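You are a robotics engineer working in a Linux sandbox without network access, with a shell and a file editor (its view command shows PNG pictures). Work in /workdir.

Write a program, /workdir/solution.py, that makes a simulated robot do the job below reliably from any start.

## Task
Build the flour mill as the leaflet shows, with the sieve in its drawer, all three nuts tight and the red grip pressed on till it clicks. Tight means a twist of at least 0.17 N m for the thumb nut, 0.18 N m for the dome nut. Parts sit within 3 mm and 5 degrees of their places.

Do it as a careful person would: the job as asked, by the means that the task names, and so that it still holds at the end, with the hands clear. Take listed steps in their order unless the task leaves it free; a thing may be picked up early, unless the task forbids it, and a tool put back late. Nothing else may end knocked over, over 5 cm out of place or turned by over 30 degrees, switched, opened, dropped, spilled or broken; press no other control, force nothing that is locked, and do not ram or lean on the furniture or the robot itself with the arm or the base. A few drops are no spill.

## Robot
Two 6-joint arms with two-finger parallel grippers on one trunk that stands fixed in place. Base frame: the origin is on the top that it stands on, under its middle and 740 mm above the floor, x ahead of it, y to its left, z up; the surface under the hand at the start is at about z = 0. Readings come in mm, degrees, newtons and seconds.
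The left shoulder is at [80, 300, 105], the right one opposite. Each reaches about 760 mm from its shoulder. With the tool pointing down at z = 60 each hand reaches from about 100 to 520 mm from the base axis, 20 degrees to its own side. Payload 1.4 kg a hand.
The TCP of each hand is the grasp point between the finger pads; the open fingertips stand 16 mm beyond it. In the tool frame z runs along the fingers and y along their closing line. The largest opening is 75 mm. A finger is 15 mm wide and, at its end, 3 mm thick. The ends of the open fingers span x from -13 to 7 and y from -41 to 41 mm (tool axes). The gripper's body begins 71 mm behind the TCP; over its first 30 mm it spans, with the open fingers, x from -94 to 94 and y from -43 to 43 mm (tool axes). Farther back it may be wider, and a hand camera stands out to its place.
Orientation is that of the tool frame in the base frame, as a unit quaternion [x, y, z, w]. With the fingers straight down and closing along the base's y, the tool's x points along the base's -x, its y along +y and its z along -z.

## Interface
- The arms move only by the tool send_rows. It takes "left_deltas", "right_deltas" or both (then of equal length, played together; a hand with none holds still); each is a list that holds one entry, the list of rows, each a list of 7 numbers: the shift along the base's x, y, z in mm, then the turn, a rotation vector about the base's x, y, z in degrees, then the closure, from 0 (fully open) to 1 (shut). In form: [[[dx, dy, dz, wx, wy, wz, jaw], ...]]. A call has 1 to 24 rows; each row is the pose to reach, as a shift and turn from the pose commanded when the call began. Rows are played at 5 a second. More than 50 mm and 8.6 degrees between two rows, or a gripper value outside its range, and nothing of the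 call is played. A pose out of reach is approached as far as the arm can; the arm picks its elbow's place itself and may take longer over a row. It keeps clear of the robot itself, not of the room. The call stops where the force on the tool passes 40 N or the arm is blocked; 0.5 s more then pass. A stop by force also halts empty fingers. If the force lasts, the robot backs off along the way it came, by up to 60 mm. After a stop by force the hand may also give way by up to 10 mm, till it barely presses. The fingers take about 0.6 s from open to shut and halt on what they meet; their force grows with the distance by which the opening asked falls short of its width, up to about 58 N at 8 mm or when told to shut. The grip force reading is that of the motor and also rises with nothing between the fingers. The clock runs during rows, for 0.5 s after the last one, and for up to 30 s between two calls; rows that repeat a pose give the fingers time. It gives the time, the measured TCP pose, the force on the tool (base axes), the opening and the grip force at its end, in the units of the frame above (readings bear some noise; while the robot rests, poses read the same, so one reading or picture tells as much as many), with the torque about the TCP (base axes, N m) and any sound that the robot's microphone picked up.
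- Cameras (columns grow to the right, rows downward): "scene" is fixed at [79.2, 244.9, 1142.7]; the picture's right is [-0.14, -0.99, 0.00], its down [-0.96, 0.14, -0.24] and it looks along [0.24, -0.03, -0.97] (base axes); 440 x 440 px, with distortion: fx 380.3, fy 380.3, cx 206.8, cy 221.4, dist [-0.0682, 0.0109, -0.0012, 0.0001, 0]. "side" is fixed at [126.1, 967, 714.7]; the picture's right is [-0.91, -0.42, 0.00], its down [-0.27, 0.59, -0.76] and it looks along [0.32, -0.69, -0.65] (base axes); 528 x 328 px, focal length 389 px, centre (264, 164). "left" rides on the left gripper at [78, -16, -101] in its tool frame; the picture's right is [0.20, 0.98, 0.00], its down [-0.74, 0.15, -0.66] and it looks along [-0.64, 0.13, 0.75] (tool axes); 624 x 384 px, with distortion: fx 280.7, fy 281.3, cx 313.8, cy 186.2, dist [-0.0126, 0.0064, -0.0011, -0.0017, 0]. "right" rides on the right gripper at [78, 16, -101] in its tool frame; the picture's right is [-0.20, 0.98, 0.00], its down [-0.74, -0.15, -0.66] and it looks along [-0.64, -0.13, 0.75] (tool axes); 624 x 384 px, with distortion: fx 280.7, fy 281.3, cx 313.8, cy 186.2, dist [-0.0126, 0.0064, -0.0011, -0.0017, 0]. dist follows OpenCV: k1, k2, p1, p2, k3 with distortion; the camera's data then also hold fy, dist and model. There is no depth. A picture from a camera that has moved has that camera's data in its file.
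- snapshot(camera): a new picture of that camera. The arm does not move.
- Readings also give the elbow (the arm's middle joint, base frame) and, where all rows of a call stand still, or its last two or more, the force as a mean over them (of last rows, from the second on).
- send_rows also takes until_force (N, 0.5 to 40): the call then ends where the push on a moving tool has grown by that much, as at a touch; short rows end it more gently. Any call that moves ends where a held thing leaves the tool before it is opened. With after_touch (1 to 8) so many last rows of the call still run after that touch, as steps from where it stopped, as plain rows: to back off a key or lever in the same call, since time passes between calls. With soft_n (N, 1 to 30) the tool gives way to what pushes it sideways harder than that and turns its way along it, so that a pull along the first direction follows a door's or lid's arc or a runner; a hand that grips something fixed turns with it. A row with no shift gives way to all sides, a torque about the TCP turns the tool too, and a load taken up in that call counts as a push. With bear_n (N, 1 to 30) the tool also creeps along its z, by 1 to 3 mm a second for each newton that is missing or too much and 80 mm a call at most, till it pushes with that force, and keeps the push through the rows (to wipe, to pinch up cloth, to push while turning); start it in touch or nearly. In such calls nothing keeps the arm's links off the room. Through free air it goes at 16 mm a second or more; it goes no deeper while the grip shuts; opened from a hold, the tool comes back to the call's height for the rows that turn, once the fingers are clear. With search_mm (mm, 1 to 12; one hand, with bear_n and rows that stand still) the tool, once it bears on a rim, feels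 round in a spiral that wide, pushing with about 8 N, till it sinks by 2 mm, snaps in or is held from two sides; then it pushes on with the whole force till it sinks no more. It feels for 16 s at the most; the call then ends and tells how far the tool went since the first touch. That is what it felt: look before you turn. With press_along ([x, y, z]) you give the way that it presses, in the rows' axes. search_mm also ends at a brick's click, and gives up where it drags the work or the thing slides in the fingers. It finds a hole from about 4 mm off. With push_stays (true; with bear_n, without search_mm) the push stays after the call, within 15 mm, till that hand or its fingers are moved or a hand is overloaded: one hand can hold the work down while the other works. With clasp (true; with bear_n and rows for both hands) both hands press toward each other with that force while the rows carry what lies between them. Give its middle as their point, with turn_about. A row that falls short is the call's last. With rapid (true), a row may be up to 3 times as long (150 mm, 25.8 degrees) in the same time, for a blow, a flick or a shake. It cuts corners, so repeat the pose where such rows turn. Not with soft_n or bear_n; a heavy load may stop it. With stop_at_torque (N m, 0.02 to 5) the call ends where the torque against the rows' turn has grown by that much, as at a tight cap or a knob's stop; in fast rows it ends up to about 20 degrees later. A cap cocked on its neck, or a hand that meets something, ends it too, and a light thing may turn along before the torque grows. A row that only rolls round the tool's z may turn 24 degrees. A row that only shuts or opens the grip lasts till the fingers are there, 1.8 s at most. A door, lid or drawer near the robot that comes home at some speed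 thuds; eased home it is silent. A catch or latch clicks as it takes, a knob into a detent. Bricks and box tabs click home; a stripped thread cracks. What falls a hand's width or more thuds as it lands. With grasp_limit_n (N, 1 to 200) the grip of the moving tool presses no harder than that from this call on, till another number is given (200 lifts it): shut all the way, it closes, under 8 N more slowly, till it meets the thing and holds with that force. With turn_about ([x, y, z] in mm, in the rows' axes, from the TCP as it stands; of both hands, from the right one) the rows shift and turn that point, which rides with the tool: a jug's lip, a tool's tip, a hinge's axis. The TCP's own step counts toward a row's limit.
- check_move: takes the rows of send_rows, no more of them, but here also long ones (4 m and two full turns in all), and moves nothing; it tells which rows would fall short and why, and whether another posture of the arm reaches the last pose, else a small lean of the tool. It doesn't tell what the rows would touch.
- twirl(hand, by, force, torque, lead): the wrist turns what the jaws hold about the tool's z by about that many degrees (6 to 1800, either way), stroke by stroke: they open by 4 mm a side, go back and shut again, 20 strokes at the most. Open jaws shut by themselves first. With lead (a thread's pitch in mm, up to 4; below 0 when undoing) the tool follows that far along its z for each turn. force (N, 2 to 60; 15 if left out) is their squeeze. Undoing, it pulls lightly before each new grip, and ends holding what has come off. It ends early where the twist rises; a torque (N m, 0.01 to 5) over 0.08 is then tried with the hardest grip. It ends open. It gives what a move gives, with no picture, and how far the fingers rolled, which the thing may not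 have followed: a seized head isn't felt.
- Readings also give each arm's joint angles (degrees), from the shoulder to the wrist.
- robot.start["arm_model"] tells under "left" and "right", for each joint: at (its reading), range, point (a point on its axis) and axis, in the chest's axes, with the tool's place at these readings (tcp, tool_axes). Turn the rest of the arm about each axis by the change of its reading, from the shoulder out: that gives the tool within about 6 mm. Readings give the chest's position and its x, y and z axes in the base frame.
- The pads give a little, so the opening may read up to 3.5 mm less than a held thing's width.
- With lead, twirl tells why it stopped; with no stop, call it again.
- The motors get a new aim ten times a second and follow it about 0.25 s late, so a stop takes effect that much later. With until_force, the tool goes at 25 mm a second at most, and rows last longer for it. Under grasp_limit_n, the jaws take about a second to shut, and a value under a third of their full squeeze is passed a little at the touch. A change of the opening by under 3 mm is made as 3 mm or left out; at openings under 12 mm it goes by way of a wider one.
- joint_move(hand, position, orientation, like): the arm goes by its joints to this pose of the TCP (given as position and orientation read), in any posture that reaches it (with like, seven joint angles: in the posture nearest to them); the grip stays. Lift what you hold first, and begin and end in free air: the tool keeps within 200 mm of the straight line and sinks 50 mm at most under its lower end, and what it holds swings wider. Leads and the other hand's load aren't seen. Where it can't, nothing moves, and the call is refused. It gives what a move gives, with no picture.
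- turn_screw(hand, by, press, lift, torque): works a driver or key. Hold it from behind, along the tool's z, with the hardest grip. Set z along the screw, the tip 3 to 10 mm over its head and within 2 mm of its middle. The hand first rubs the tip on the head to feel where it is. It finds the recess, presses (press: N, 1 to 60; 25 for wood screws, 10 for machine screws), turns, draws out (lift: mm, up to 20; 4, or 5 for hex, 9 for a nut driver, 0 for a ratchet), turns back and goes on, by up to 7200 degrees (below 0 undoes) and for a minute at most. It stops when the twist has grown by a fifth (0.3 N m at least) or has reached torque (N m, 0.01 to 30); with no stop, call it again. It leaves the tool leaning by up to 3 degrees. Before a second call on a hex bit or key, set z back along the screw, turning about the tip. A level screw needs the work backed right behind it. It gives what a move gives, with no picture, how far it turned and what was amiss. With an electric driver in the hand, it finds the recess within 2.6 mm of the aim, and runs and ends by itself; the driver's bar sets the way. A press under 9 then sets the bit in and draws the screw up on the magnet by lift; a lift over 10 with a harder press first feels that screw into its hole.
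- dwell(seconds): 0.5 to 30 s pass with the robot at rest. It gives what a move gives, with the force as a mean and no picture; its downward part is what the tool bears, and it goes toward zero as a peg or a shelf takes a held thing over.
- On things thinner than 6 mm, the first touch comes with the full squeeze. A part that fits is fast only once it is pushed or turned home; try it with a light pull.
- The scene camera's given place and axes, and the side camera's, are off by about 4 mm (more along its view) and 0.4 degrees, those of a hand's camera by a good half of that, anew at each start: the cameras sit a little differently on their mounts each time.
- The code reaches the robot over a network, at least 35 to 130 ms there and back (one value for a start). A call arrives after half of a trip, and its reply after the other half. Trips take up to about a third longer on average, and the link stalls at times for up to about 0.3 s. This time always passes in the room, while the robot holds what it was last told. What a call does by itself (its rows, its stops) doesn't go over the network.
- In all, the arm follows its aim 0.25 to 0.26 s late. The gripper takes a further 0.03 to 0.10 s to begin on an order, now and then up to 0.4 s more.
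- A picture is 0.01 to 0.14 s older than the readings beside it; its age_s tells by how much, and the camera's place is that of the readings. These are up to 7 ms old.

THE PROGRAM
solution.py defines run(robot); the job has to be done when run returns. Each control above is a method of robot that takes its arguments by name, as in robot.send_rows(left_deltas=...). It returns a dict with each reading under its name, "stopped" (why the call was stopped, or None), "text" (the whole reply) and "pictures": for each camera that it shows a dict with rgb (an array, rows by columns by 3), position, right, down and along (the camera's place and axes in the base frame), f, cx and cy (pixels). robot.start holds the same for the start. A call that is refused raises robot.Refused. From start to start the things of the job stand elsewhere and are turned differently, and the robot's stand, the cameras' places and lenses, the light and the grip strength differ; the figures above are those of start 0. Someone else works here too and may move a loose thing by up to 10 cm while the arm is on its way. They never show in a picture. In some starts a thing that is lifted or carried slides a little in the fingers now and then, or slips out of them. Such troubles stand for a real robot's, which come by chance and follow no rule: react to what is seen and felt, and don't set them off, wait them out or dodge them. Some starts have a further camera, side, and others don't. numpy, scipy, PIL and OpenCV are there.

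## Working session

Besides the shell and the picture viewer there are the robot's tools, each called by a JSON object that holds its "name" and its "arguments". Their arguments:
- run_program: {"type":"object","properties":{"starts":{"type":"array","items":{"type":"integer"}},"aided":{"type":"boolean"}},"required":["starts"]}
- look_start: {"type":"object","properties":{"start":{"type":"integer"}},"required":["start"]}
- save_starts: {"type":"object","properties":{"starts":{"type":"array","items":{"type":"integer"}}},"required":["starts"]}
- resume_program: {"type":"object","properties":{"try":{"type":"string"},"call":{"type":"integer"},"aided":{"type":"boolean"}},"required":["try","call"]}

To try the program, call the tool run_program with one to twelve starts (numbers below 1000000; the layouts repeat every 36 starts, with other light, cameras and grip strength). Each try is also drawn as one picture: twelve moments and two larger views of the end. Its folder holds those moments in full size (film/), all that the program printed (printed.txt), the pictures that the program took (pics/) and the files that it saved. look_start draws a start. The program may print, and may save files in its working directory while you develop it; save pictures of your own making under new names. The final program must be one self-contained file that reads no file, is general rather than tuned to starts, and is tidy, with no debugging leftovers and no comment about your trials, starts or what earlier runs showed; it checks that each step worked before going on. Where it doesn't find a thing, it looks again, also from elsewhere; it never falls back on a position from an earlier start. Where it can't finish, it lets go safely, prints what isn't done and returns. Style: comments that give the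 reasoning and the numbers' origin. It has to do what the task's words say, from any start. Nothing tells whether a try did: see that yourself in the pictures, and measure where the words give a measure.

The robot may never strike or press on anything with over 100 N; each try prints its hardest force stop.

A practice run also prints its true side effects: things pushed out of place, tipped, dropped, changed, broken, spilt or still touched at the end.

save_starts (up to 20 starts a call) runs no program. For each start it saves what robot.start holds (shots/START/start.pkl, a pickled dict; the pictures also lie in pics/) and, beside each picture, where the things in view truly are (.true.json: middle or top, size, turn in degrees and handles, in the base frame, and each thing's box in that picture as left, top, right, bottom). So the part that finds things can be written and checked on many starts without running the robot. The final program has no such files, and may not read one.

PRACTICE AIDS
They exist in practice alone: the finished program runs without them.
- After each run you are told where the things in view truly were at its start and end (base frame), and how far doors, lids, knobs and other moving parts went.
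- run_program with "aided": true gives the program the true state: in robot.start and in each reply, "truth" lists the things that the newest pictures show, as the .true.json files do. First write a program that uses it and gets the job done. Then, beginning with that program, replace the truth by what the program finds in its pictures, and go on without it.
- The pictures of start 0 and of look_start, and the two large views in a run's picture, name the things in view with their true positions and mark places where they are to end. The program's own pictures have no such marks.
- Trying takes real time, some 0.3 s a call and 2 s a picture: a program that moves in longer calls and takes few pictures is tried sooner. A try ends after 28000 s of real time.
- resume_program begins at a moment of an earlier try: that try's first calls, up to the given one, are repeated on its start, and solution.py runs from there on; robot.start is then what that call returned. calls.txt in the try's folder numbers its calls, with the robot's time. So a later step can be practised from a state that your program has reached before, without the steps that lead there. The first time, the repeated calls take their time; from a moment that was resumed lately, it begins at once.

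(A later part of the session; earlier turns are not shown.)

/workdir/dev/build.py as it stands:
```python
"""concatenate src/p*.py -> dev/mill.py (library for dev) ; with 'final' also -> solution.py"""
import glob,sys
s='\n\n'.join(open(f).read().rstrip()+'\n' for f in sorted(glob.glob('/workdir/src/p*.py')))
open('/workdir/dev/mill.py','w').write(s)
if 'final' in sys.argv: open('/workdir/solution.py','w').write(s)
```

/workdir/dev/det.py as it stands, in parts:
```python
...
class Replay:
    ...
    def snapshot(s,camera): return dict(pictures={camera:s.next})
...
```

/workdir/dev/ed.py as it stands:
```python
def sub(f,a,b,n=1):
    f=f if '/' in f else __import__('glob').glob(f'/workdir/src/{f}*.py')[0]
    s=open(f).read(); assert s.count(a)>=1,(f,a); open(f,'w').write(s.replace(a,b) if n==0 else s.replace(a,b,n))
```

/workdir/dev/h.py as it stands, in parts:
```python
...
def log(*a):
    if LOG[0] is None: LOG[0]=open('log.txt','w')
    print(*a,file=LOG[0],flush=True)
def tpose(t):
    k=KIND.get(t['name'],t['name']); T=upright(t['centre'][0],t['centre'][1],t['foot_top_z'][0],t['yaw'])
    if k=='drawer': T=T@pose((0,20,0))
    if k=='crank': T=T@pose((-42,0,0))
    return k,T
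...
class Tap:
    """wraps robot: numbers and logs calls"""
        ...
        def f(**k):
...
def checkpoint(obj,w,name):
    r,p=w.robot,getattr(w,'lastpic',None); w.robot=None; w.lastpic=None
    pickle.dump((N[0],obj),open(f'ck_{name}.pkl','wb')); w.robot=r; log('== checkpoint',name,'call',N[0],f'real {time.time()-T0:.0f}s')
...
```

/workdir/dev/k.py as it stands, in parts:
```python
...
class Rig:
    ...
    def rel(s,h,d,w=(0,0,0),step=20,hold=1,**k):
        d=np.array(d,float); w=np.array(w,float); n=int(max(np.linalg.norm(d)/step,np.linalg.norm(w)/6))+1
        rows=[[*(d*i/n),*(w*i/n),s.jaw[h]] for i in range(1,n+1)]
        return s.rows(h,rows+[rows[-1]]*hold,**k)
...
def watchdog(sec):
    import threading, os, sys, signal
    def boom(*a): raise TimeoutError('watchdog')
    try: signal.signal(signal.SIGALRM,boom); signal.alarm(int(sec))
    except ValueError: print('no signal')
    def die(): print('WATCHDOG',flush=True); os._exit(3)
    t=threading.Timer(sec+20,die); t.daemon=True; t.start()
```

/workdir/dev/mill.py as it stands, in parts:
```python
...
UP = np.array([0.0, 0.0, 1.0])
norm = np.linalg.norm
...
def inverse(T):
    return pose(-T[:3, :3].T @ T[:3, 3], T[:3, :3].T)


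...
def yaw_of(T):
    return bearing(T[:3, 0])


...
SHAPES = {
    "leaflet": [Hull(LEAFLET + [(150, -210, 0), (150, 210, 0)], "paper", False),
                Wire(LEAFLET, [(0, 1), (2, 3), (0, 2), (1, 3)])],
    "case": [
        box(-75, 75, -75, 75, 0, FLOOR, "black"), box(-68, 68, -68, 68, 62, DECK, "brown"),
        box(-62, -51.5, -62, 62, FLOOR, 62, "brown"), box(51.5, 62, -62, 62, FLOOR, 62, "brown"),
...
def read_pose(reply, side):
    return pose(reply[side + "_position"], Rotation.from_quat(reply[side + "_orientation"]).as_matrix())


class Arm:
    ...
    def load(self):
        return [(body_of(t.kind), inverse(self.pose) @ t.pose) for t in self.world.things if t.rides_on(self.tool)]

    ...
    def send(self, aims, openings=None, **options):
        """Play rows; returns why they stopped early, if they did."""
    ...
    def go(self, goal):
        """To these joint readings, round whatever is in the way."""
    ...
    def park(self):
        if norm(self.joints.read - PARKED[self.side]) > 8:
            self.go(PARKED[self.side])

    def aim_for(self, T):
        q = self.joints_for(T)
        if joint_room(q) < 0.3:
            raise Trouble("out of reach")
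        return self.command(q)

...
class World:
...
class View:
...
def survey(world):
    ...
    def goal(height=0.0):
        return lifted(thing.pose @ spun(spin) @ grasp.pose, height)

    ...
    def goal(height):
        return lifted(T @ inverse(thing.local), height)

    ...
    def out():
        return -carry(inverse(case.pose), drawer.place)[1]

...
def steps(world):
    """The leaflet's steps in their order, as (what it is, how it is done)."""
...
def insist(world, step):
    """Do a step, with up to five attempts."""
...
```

```bash
cd /workdir && export PYTHONPATH=$PYTHONPATH:/workdir/tmp:/workdir/dev:/workdir/src OMP_NUM_THREADS=1; timeout 500 python dev/fake.py 0 -v -c 2>&1 | grep -v -E '^    (aligned|sank|left|torque)' | cut -c1-420 | tail -90
```

```text
    way drawer inf left None [np.float64(0.9)]
    spot drawer left [470. 460.] -90 8.7
    way drawer 1.7 left 5 [np.float64(0.9)]
    drawer [   0.  -135.    22.2   -0.    -0.    -0. ]
    drawer [   0. -124.   -0.   -0.   -0.   -0.]
    drawer [  0. -80.  -0.  -0.  -0.  -0.]
    drawer [  0. -55.  -0.  -0.  -0.  -0.]
    drawer [  0. -34.  -0.  -0.  -0.  -0.]
    home True [0. 0. 0. 0. 0. 0.]
the shaft
    way shaft 0.2 left 25 [np.float64(0.0)]
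    end [-0.1  0.  -3.  -0.   0.   0. ]
    seated True [0. 0. 0. 0. 0. 0.]
the cone
    way cone 6.3 left 45 [np.float64(5.1)]
    end [-0. -0.  0. -0.  0. -0.]
    seated True [0. 0. 0. 0. 0. 0.]
the ring
    way ring 4.1 left 50 [np.float64(3.0)]
    end [-0.  -0.1 -0.  -0.   0.  -0. ]
    seated True [0. 0. 0. 0. 0. 0.]
the hopper
    way hopper 0.7 left 30 [np.float64(0.5)]
    end [-0.2  0.  -3.   0.   0.   0. ]
    seated True [0. 0. 0. 0. 0. 0.]
the pillar
    way pillar 3.2 left 30 [np.float64(3.2)]
    end [-0.1  0.  -0.   0.   0.   0. ]
    seated True [0. 0. 0. 0. 0. 0.]
the pillar
    way pillar 4.2 left 35 [np.float64(4.2)]
    end [-0.1 -0.  -0.  -0.   0.  -0. ]
    seated True [0. 0. 0. 0. 0. 0.]
the bridge
    way bridge 1.5 left 35 [np.float64(0.8)]
    end [-0.   0.1 -3.   0.   0.   0. ]
    seated True [0. 0. 0. 0. 0. 0.]
the thumb nut
    way thumb nut 0.3 left 30 [np.float64(0.3)]
    end [-0.2 -0.  -3.  -0.   0.  -0. ]
    seated True [0. 0. 0. 0. 0. 0.]
tightening the thumb nut
    stroke 30 73 -57
    twist 130 False
    twist 130 False
    twist 130 False
    twist 0 True
    check 0 True
the thumb nut
    way thumb nut 0.7 left 30 [np.float64(0.6)]
    end [-0.2 -0.  -3.  -0.   0.  -0. ]
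    seated True [0. 0. 0. 0. 0. 0.]
tightening the thumb nut
    stroke 35 71 -59
    twist 130 False
    twist 130 False
    twist 130 False
    twist 0 True
    check 0 True
the bush
    way bush 5.1 left 30 [np.float64(4.2)]
    end [-0.2 -0.  -3.  -0.   0.  -0. ]
    seated True [0. 0. 0. 0. 0. 0.]
the spacer
    way spacer 1.5 left 30 [np.float64(1.5)]
    end [-0.1 -0.  -3.  -0.   0.  -0. ]
    seated True [0. 0. 0. 0. 0. 0.]
the crank
    crank turns [[  3.3   3.3   3.3   3.5   3.6   3.8   4.    4.2   4.4   5.2]
 [130.  140.  120.  110.  100.   90.   80.   70.   60.   50. ]]
    way crank inf left None [np.float64(6.2)]
    spot crank left [329.  423.6] 60 8.3
    way crank 6.9 left 35 [np.float64(6.2)]
    end [-0.1 -0.  -3.  -0.   0.  -0. ]
    seated True [ 0.  0.  1.  0.  8. -0.]
the dome nut
    way dome nut 0.1 left 35 [np.float64(0.0)]
    end [-0.1 -0.  -3.  -0.   0.  -0. ]
    seated True [0. 0. 0. 0. 0. 0.]
tightening the dome nut
    steady 3.2907345675465383 75 -132
    stroke 40 60 -60
    twist 120 False
    twist 120 False
    twist 0 True
    check 0 True
    crank True 0.0 [  0.    0.  176.8] [  0.    0.  187.9]
pointing the crank
    crank at 130.0 True
0 FAIL pointing the crank: send_rows was refused: row too long 2 15.0 in call send twist point_crank <module> in point_crank twist send call cpu 91 sim 840 calls 450 pics 204 relays [] sites [] 0 hard [] ['the drawer 26', 'the bush 16', 'the crank 12'] {'unseen case in lower': 18, 'unseen case in let_go': 4, 'unseen case in approach': 4, 'unseen shaft in lower': 16, 'unseen case in point_crank': 18}
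```

```bash
cd /workdir && ls runs/040_start0 runs/042_start36 | head -50; cat runs/040_start0/printed.txt | head -20; head -5 runs/040_start0/calls.txt; grep -n "def watchdog" -A8 dev/k.py; python - <<'EOF'
import pickle
d=pickle.load(open('/workdir/runs/041_start0/survey.pkl','rb'))
t=d['truth'][0]; print(t if isinstance(t,dict) else t[:3])
EOF
```

```text
runs/040_start0:
calls.txt
ck_held.pkl
film
film.png
fits.pkl
log.txt
ov
pics
printed.txt
raw
solution.py

runs/042_start36:
calls.txt
film
film.png
log.txt
pics
printed.txt
raw
solution.py
survey.pkl
Traceback (most recent call last):
  File "solution.py", line 13, in run
    lower(a,sv,SIEVE_SEAT,spin,rel); versus(w,'sieve','drawer'); log(let_go(a,sv,SIEVE_SEAT,spin)); versus(w,'sieve','drawer'); checkpoint(w,w,'sieve')
    ~~~~~^^^^^^^^^^^^^^^^^^^^^^^^^^
  File "/workdir/dev/mill.py", line 1633, in lower
    arm.travel(goal(seat.gates[0] + 16, None))
    ~~~~~~~~~~^^^^^^^^^^^^^^^^^^^^^^^^^^^^^^^^
  File "/workdir/dev/mill.py", line 932, in travel
    stopped = self.follow(Space(self).route(goal, self.world.random))
                          ~~~~~~~~~~~~~~~~~^^^^^^^^^^^^^^^^^^^^^^^^^
  File "/workdir/dev/mill.py", line 1126, in route
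    raise Trouble("no clear way")
mill.Trouble: no clear way
1 0.3 s check_move
2 0.5 s snapshot
3 2.9 s send_rows
4 4.8 s send_rows
5 4.9 s snapshot
80:def watchdog(sec):
81-    import threading, os, sys, signal
82-    def boom(*a): raise TimeoutError('watchdog')
83-    try: signal.signal(signal.SIGALRM,boom); signal.alarm(int(sec))
84-    except ValueError: print('no signal')
85-    def die(): print('WATCHDOG',flush=True); os._exit(3)
86-    t=threading.Timer(sec+20,die); t.daemon=True; t.start()
[{'name': 'mill case', 'centre': [398.0, 226.0, 85.0], 'size': [150.0, 150.0, 170.0], 'yaw': -91.0, 'tilt': 0, 'foot_top_z': [0.0, 170.0]}, {'name': 'flour drawer', 'centre': [185.0, 432.0, 24.0], 'size': [120.0, 141.0, 48.0], 'yaw': 13.0, 'tilt': 0, 'foot_top_z': [0.0, 48.0]}, {'name': 'flour sieve', 'centre': [353.0, 386.0, 10.0], 'size': [87.0, 105.0, 19.0], 'yaw': 175.0, 'tilt': 0, 'foot_top_z': [0.0, 19.0]}]
```

```bash
cd /workdir && export PYTHONPATH=$PYTHONPATH:/workdir/tmp:/workdir/dev:/workdir/src OMP_NUM_THREADS=1; python - <<'EOF'
from ed import sub
sub('p85',"""            stopped = arm.send([arm.aim_for(self.goal(start - turn)) for turn in np.linspace(0, by, 9)])""",
"""            turns = np.linspace(0, by, int(abs(by) / 5) + 2)
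            stopped = arm.send([arm.aim_for(self.goal(start - turn)) for turn in turns])""")
EOF
cat > dev/go.py <<'EOF'
"""dev runner: the real steps, with logs and checkpoints"""
from h import *
import h
def truths(w,kinds=None):
    L=[(tpose(t),t) for t in getattr(w.robot,'truth',[]) or []]
    case=[T for (k,T),t in L if k=='case']
    if case: w.true_case=case[0]
    C=getattr(w,'true_case',None); out=[]
    for (k,T),t in L:
        if k in SHAPES and (kinds is None or k in kinds):
            if C is not None and k!='case' and norm((T-C)[:2,3])<100: D=inverse(C)@T; out.append(f"{k} rel({D[0,3]:.0f},{D[1,3]:.0f},{t['foot_top_z'][0]:.0f}) y{yaw_of(D):.0f} t{t.get('tilt')}")
            elif kinds: out.append(f"{k} at {t['centre']} y{t['yaw']} t{t.get('tilt')}")
    return '; '.join(out)
_insist=insist
def run(robot,ck=None,stop=None):
    watchdog(3000)
    if ck:
        N[0],(w,i)=pickle.load(open(ck,'rb')); w.robot=Tap(robot)
        for t in w.things: t.solids=SHAPES[t.kind]
        for s,a in w.arms.items(): a.note(read_pose(robot.start,s))
    else: w=World(Tap(robot)); i=0
    todo=list(steps(w))
    def note(self,*a):
        if a[0] in('offer','\nview'): return
        log('  *',*a)
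        if a[0]=='TROUBLE': log('    in',' '.join(f'{f.name}' for f in traceback.extract_tb(a[1].__traceback__)[1:]),'| truth:',truths(w,[getattr(a[1],'thing',w.things[0]).kind]))
    World.note=note
    try:
        for i in range(i,len(todo)):
            name,step=todo[i]; log(f'=== {i} {name}'); c0=time.process_time()
            insist(w,step)
            kind=[k for k in SHAPES if name.endswith(k)]
            log(f"--- done {name} t={w.robot.last['time']:.0f} cpu {time.process_time()-c0:.0f} | {truths(w,kind+['case'])}")
            checkpoint((w,i+1),w,f'{i+1:02d}')
            if stop is not None and i>=stop: break
        else: log('BUILT')
    except Trouble as e: log('GAVE UP',e,'in',' '.join(f.name for f in traceback.extract_tb(e.__traceback__)[1:]))
    except Exception: log('CRASH',traceback.format_exc())
    else:
        for a in w.arms.values():
            with contextlib.suppress(Trouble): a.park()
    w.robot.snapshot(camera='scene'); log('END',truths(w),f"t={w.robot.last['time']:.0f} cpu {time.process_time():.0f} real {time.time()-T0:.0f}")
EOF
cat > solution.py <<'EOF'
import sys; sys.path.insert(0,'/workdir/dev')
import go
def run(robot): go.run(robot)
EOF
cat > dev/sum.sh <<'EOF'
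#!/bin/bash
# summary of a run number (default: the last)
n=${1:-$(ls /workdir/runs | tail -1 | cut -c1-3)}
for d in /workdir/runs/${n}_*; do echo "## $(basename $d)"; grep -E "TROUBLE|^    in |GAVE UP|CRASH|Error|^BUILT|^END|found " $d/log.txt | sed -E 's/ +/ /g; s/\[ /[/g' | cut -c1-${2:-260}; grep '^===' $d/log.txt | tail -1; done; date
EOF
cat > dev/lg.sh <<'EOF'
#!/bin/bash
# lg.sh run-prefix from-regex lines [width] : part of a log
d=$(ls -d /workdir/runs/$1 | tail -1); sed -E 's/ +/ /g; s/\[ /[/g; s/ \]/]/g; s/ r[0-9]+\.[0-9] / /; s/\. / /g; s/\.\]/]/g' $d/log.txt | grep -m1 -E -A${3:-40} "$2" | cut -c1-${4:-200}
EOF
chmod +x dev/*.sh; python dev/build.py; (timeout 280 python dev/fake.py 0 5 18 > tmp/f0.txt 2>&1 & timeout 280 python dev/fake.py 32 37 38 > tmp/f1.txt 2>&1; wait); cat tmp/f0.txt tmp/f1.txt | cut -c1-500
```

```text
0 OK cpu 84 sim 885 calls 475 pics 216 relays ['drawer/l', 'crank/l'] sites ['6.6:[402.3 226.3]-91>[402.3 242.3]-145'] 2 hard [('drawer', inf, 'l'), ('crank', inf, 'l')] ['the drawer 23', 'the bush 14', 'the crank 13'] 
32 FAIL the drawer: no free spot for the drawer in fit_drawer fetch relay best_spot cpu 37 sim 102 calls 60 pics 32 relays ['ring/l', 'thumb nut/l'] sites ['18.8:[431.9 471.5]2>[335.9 407.5]-121'] 4 hard [('drawer', inf, 'l')] [] 
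37 OK cpu 90 sim 924 calls 490 pics 221 relays ['sieve/l', 'drawer/l'] sites ['7.9:[422.9  28. ]-97>[390.9  60. ]-171'] 3 hard [('sieve', inf, 'l'), ('drawer', inf, 'l'), ('hopper', 3.1, 'r'), ('dome nut', 2.5, 'r'), ('grip', 2.1, 'r')] ['the sieve 19', 'the drawer 28'] 
38 OK cpu 64 sim 861 calls 463 pics 209 relays [] sites ['8.3:[386.9  42.5]-90>[402.9  42.5]-172'] 3 hard [('hopper', 3.3, 'r')] ['the drawer 17'] 
```

{"name": "run_program", "arguments": {"starts": [0,38,37,42], "aided": true}}

```text
start 0: the program ran to its end; ended at 637 s after 354 calls; force stops 0; side effects: ml drawer is still touched; ml sieve is still touched; picture: runs/043_start0/film.png
truly, at the start (base frame, mm): mill case middle [398.0, 226.0, 85.0], turned -91.0 degrees; flour drawer middle [185.0, 432.0, 24.0], turned 13.0 degrees; flour sieve middle [353.0, 386.0, 10.0], turned 175.0 degrees; mill shaft middle [480.0, 94.0, 72.0], turned -89.0 degrees; grinding cone middle [227.0, 244.0, 13.0], turned 120.0 degrees; grinding ring middle [264.0, 83.0, 14.0], turned 20.0 degrees; mill hopper middle [476.0, -16.0, 23.0], turned -91.0 degrees; pillar middle [368.0, 91.0, 41.0], turned -89.0 degrees; pillar middle [424.0, 93.0, 41.0], turned -89.0 degrees; bridge bar middle [390.0, 584.0, 5.0], turned 3.0 degrees; bearing bush middle [154.0, 114.0, 9.0], turned 124.0 degrees; copper spacer middle [450.0, -101.0, 5.0], turned -49.0 degrees; crank middle [607.0, 546.0, 12.0], turned 104.0 degrees; thumb nut middle [309.0, 2.0, 6.0], turned -82.0 degrees; thumb nut middle [372.0, -57.0, 6.0], turned -23.0 degrees; dome nut middle [208.0, -104.0, 12.0], turned -16.0 degrees
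truly, at the end (base frame, mm): mill case middle [405.0, 237.0, 85.0], turned -145.0 degrees; flour drawer middle [322.0, 355.0, 35.0], turned -145.0 degrees; flour sieve middle [329.0, 346.0, 45.0], turned 35.0 degrees; mill shaft middle [480.0, 94.0, 72.0], turned -89.0 degrees; grinding cone middle [227.0, 244.0, 13.0], turned 120.0 degrees; grinding ring middle [264.0, 83.0, 14.0], turned 20.0 degrees; mill hopper middle [476.0, -16.0, 23.0], turned -91.0 degrees; pillar middle [368.0, 91.0, 41.0], turned -89.0 degrees; pillar middle [424.0, 93.0, 41.0], turned -89.0 degrees; bridge bar middle [390.0, 584.0, 5.0], turned 3.0 degrees; bearing bush middle [154.0, 114.0, 9.0], turned 124.0 degrees; copper spacer middle [450.0, -101.0, 5.0], turned -49.0 degrees; crank middle [607.0, 546.0, 12.0], turned 104.0 degrees; thumb nut middle [309.0, 2.0, 6.0], turned -82.0 degrees; thumb nut middle [372.0, -57.0, 6.0], turned -23.0 degrees; dome nut middle [208.0, -104.0, 12.0], turned -16.0 degrees
Trying again: the case is not where it was.
Trying again: the drawer does not go into the case.
Trying again: the drawer does not go into the case.
Trying again: the drawer does not go into the case.

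start 38: the program ran to its end; ended at 683 s after 390 calls; force stops 0; side effects: ml drawer is still touched; ml sieve is still touched; picture: runs/043_start38/film.png
truly, at the start (base frame, mm): mill case middle [390.0, 35.0, 85.0], turned -90.0 degrees; flour drawer middle [261.0, 215.0, 24.0], turned -176.0 degrees; flour sieve middle [397.0, 230.0, 10.0], turned -89.0 degrees; mill shaft middle [471.0, -128.0, 72.0], turned -94.0 degrees; grinding cone middle [176.0, 1.0, 13.0], turned 177.0 degrees; grinding ring middle [251.0, -93.0, 14.0], turned 39.0 degrees; mill hopper middle [438.0, -276.0, 23.0], turned -78.0 degrees; pillar middle [359.0, -120.0, 41.0], turned -94.0 degrees; pillar middle [415.0, -124.0, 41.0], turned -94.0 degrees; bridge bar middle [331.0, 349.0, 5.0], turned 162.0 degrees; bearing bush middle [109.0, -6.0, 9.0], turned 165.0 degrees; copper spacer middle [332.0, -264.0, 5.0], turned 1.0 degrees; crank middle [535.0, 362.0, 12.0], turned 1.0 degrees; thumb nut middle [244.0, -5.0, 6.0], turned -169.0 degrees; thumb nut middle [247.0, -205.0, 6.0], turned 102.0 degrees; dome nut middle [277.0, 72.0, 12.0], turned -112.0 degrees
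truly, at the end (base frame, mm): mill case middle [409.0, 45.0, 85.0], turned -164.0 degrees; flour drawer middle [371.0, 184.0, 36.0], turned -164.0 degrees; flour sieve middle [373.0, 173.0, 46.0], turned -164.0 degrees; mill shaft middle [471.0, -128.0, 72.0], turned -94.0 degrees; grinding cone middle [176.0, 1.0, 13.0], turned 177.0 degrees; grinding ring middle [251.0, -93.0, 14.0], turned 39.0 degrees; mill hopper middle [438.0, -276.0, 23.0], turned -78.0 degrees; pillar middle [359.0, -120.0, 41.0], turned -94.0 degrees; pillar middle [415.0, -124.0, 41.0], turned -94.0 degrees; bridge bar middle [331.0, 349.0, 5.0], turned 162.0 degrees; bearing bush middle [109.0, -6.0, 9.0], turned 165.0 degrees; copper spacer middle [332.0, -264.0, 5.0], turned 1.0 degrees; crank middle [535.0, 362.0, 12.0], turned 1.0 degrees; thumb nut middle [244.0, -5.0, 6.0], turned -169.0 degrees; thumb nut middle [247.0, -205.0, 6.0], turned 102.0 degrees; dome nut middle [277.0, 72.0, 12.0], turned -112.0 degrees
Trying again: the drawer does not go into the case.
Trying again: the drawer does not go into the case.
Trying again: the drawer does not go into the case.
Trying again: the drawer does not go into the case.

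start 37: the program ran to its end; ended at 70 s after 22 calls; force stops 0; side effects: none; picture: runs/043_start37/film.png
truly, at the start (base frame, mm): mill case middle [423.0, 29.0, 85.0], turned -96.0 degrees; flour drawer middle [219.0, 224.0, 24.0], turned -76.0 degrees; flour sieve middle [623.0, 333.0, 10.0], turned 81.0 degrees; mill shaft middle [423.0, -105.0, 72.0], turned -87.0 degrees; grinding cone middle [224.0, -126.0, 13.0], turned 29.0 degrees; grinding ring middle [144.0, 12.0, 14.0], turned 51.0 degrees; mill hopper middle [562.0, -258.0, 23.0], turned 5.0 degrees; pillar middle [311.0, -110.0, 41.0], turned -87.0 degrees; pillar middle [367.0, -107.0, 41.0], turned -87.0 degrees; bridge bar middle [308.0, 365.0, 5.0], turned -5.0 degrees; bearing bush middle [228.0, -70.0, 9.0], turned 104.0 degrees; copper spacer middle [147.0, -194.0, 5.0], turned -98.0 degrees; crank middle [435.0, 317.0, 12.0], turned -86.0 degrees; thumb nut middle [276.0, -13.0, 6.0], turned -99.0 degrees; thumb nut middle [134.0, -98.0, 6.0], turned 139.0 degrees; dome nut middle [485.0, -113.0, 12.0], turned -117.0 degrees
truly, at the end (base frame, mm): mill case middle [423.0, 29.0, 85.0], turned -96.0 degrees; flour drawer middle [219.0, 224.0, 24.0], turned -76.0 degrees; flour sieve middle [623.0, 333.0, 10.0], turned 81.0 degrees; mill shaft middle [423.0, -105.0, 72.0], turned -87.0 degrees; grinding cone middle [224.0, -126.0, 13.0], turned 29.0 degrees; grinding ring middle [144.0, 12.0, 14.0], turned 51.0 degrees; mill hopper middle [562.0, -258.0, 23.0], turned 5.0 degrees; pillar middle [311.0, -110.0, 41.0], turned -87.0 degrees; pillar middle [367.0, -107.0, 41.0], turned -87.0 degrees; bridge bar middle [308.0, 365.0, 5.0], turned -5.0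 degrees; bearing bush middle [228.0, -70.0, 9.0], turned 104.0 degrees; copper spacer middle [147.0, -194.0, 5.0], turned -98.0 degrees; crank middle [435.0, 317.0, 12.0], turned -86.0 degrees; thumb nut middle [276.0, -13.0, 6.0], turned -99.0 degrees; thumb nut middle [134.0, -98.0, 6.0], turned 139.0 degrees; dome nut middle [485.0, -113.0, 12.0], turned -117.0 degrees
Trying again: no free spot for the sieve.
Trying again: no free spot for the sieve.
Trying again: no free spot for the sieve.
Trying again: no free spot for the sieve.

start 42: the program ran to its end; ended at 911 s after 530 calls; force stops 0; side effects: ml ring is still touched; picture: runs/043_start42/film.png
truly, at the start (base frame, mm): mill case middle [420.0, 32.0, 85.0], turned -88.0 degrees; flour drawer middle [186.0, 149.0, 24.0], turned 135.0 degrees; flour sieve middle [427.0, 182.0, 10.0], turned 81.0 degrees; mill shaft middle [471.0, -102.0, 72.0], turned -89.0 degrees; grinding cone middle [425.0, -207.0, 13.0], turned -139.0 degrees; grinding ring middle [126.0, -14.0, 14.0], turned -98.0 degrees; mill hopper middle [536.0, -281.0, 23.0], turned 109.0 degrees; pillar middle [359.0, -104.0, 41.0], turned -89.0 degrees; pillar middle [415.0, -103.0, 41.0], turned -89.0 degrees; bridge bar middle [258.0, 313.0, 5.0], turned -1.0 degrees; bearing bush middle [259.0, -65.0, 9.0], turned 9.0 degrees; copper spacer middle [307.0, 25.0, 5.0], turned -173.0 degrees; crank middle [498.0, 310.0, 12.0], turned 137.0 degrees; thumb nut middle [164.0, -85.0, 6.0], turned 22.0 degrees; thumb nut middle [326.0, -164.0, 6.0], turned 47.0 degrees; dome nut middle [358.0, -216.0, 12.0], turned -142.0 degrees
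truly, at the end (base frame, mm): mill case middle [384.0, 142.0, 85.0], turned -70.0 degrees; flour drawer middle [365.0, 134.0, 36.0], turned -70.0 degrees; flour sieve middle [375.0, 139.0, 46.0], turned -70.0 degrees; mill shaft middle [386.0, 143.0, 133.0], turned -95.0 degrees; grinding cone middle [364.0, 137.0, 93.0], turned -79.0 degrees; grinding ring middle [385.0, 141.0, 106.0], turned -8.0 degrees; mill hopper middle [536.0, -281.0, 23.0], turned 109.0 degrees; pillar middle [358.0, -104.0, 41.0], turned -89.0 degrees; pillar middle [414.0, -103.0, 41.0], turned -89.0 degrees; bridge bar middle [258.0, 313.0, 5.0], turned -1.0 degrees; bearing bush middle [259.0, -65.0, 9.0], turned 9.0 degrees; copper spacer middle [307.0, 25.0, 5.0], turned -173.0 degrees; crank middle [498.0, 310.0, 12.0], turned 137.0 degrees; thumb nut middle [164.0, -85.0, 6.0], turned 22.0 degrees; thumb nut middle [326.0, -164.0, 6.0], turned 47.0 degrees; dome nut middle [358.0, -216.0, 12.0], turned -142.0 degrees
Trying again: the ring does not go on.
Trying again: the ring does not go on.
Trying again: the ring does not go on.
Trying again: the ring does not go on.
```

```bash
cd /workdir && dev/sum.sh
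```

```text
## 043_start0
 * TROUBLE the case is not where it was
 in fit_drawer make_site shift_case reach_for | truth: case at [398.0, 226.0, 85.0] y-91.0 t0
 * found case [402.1 226.4 -0. ] moved 0
 * TROUBLE the drawer does not go into the case
 in fit_drawer slide_in | truth: 
 * TROUBLE the drawer does not go into the case
 in fit_drawer slide_in | truth: 
 * TROUBLE the drawer does not go into the case
 in fit_drawer slide_in | truth: 
GAVE UP the drawer does not go into the case in insist fit_drawer slide_in
END t=637 cpu 123 real 524
=== 2 the drawer
## 043_start37
 * TROUBLE no free spot for the sieve
 in fit_part bring fetch relay best_spot | truth: 
 * TROUBLE no free spot for the sieve
 in fit_part bring fetch relay best_spot | truth: 
 * TROUBLE no free spot for the sieve
 in fit_part bring fetch relay best_spot | truth: 
 * TROUBLE no free spot for the sieve
 in fit_part bring fetch relay best_spot | truth: 
GAVE UP no free spot for the sieve in insist fit_part bring fetch relay best_spot
END t=39 cpu 97 real 184
=== 1 the sieve
## 043_start38
 * TROUBLE the drawer does not go into the case
 in fit_drawer slide_in | truth: 
 * TROUBLE the drawer does not go into the case
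 in fit_drawer slide_in | truth: 
 * TROUBLE the drawer does not go into the case
 in fit_drawer slide_in | truth: 
 * TROUBLE the drawer does not go into the case
 in fit_drawer slide_in | truth: 
GAVE UP the drawer does not go into the case in insist fit_drawer slide_in
END t=682 cpu 109 real 522
=== 2 the drawer
## 043_start42
 * TROUBLE the ring does not go on
 in fit_part bring lower | truth: 
 * TROUBLE the ring does not go on
 in fit_part bring lower | truth: 
 * TROUBLE the ring does not go on
 in fit_part bring lower | truth: 
 * TROUBLE the ring does not go on
 in fit_part bring lower | truth: 
GAVE UP the ring does not go on in insist fit_part bring lower
END drawer rel(1,-1,12) y0 t0; sieve rel(-0,-9,36) y0 t0; shaft rel(-0,2,65) y-25 t2; cone rel(-2,-21,68) y-9 t78; ring rel(1,1,74) y62 t36 t=911 cpu 159 real 751
=== 5 the ring
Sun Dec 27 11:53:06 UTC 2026
```

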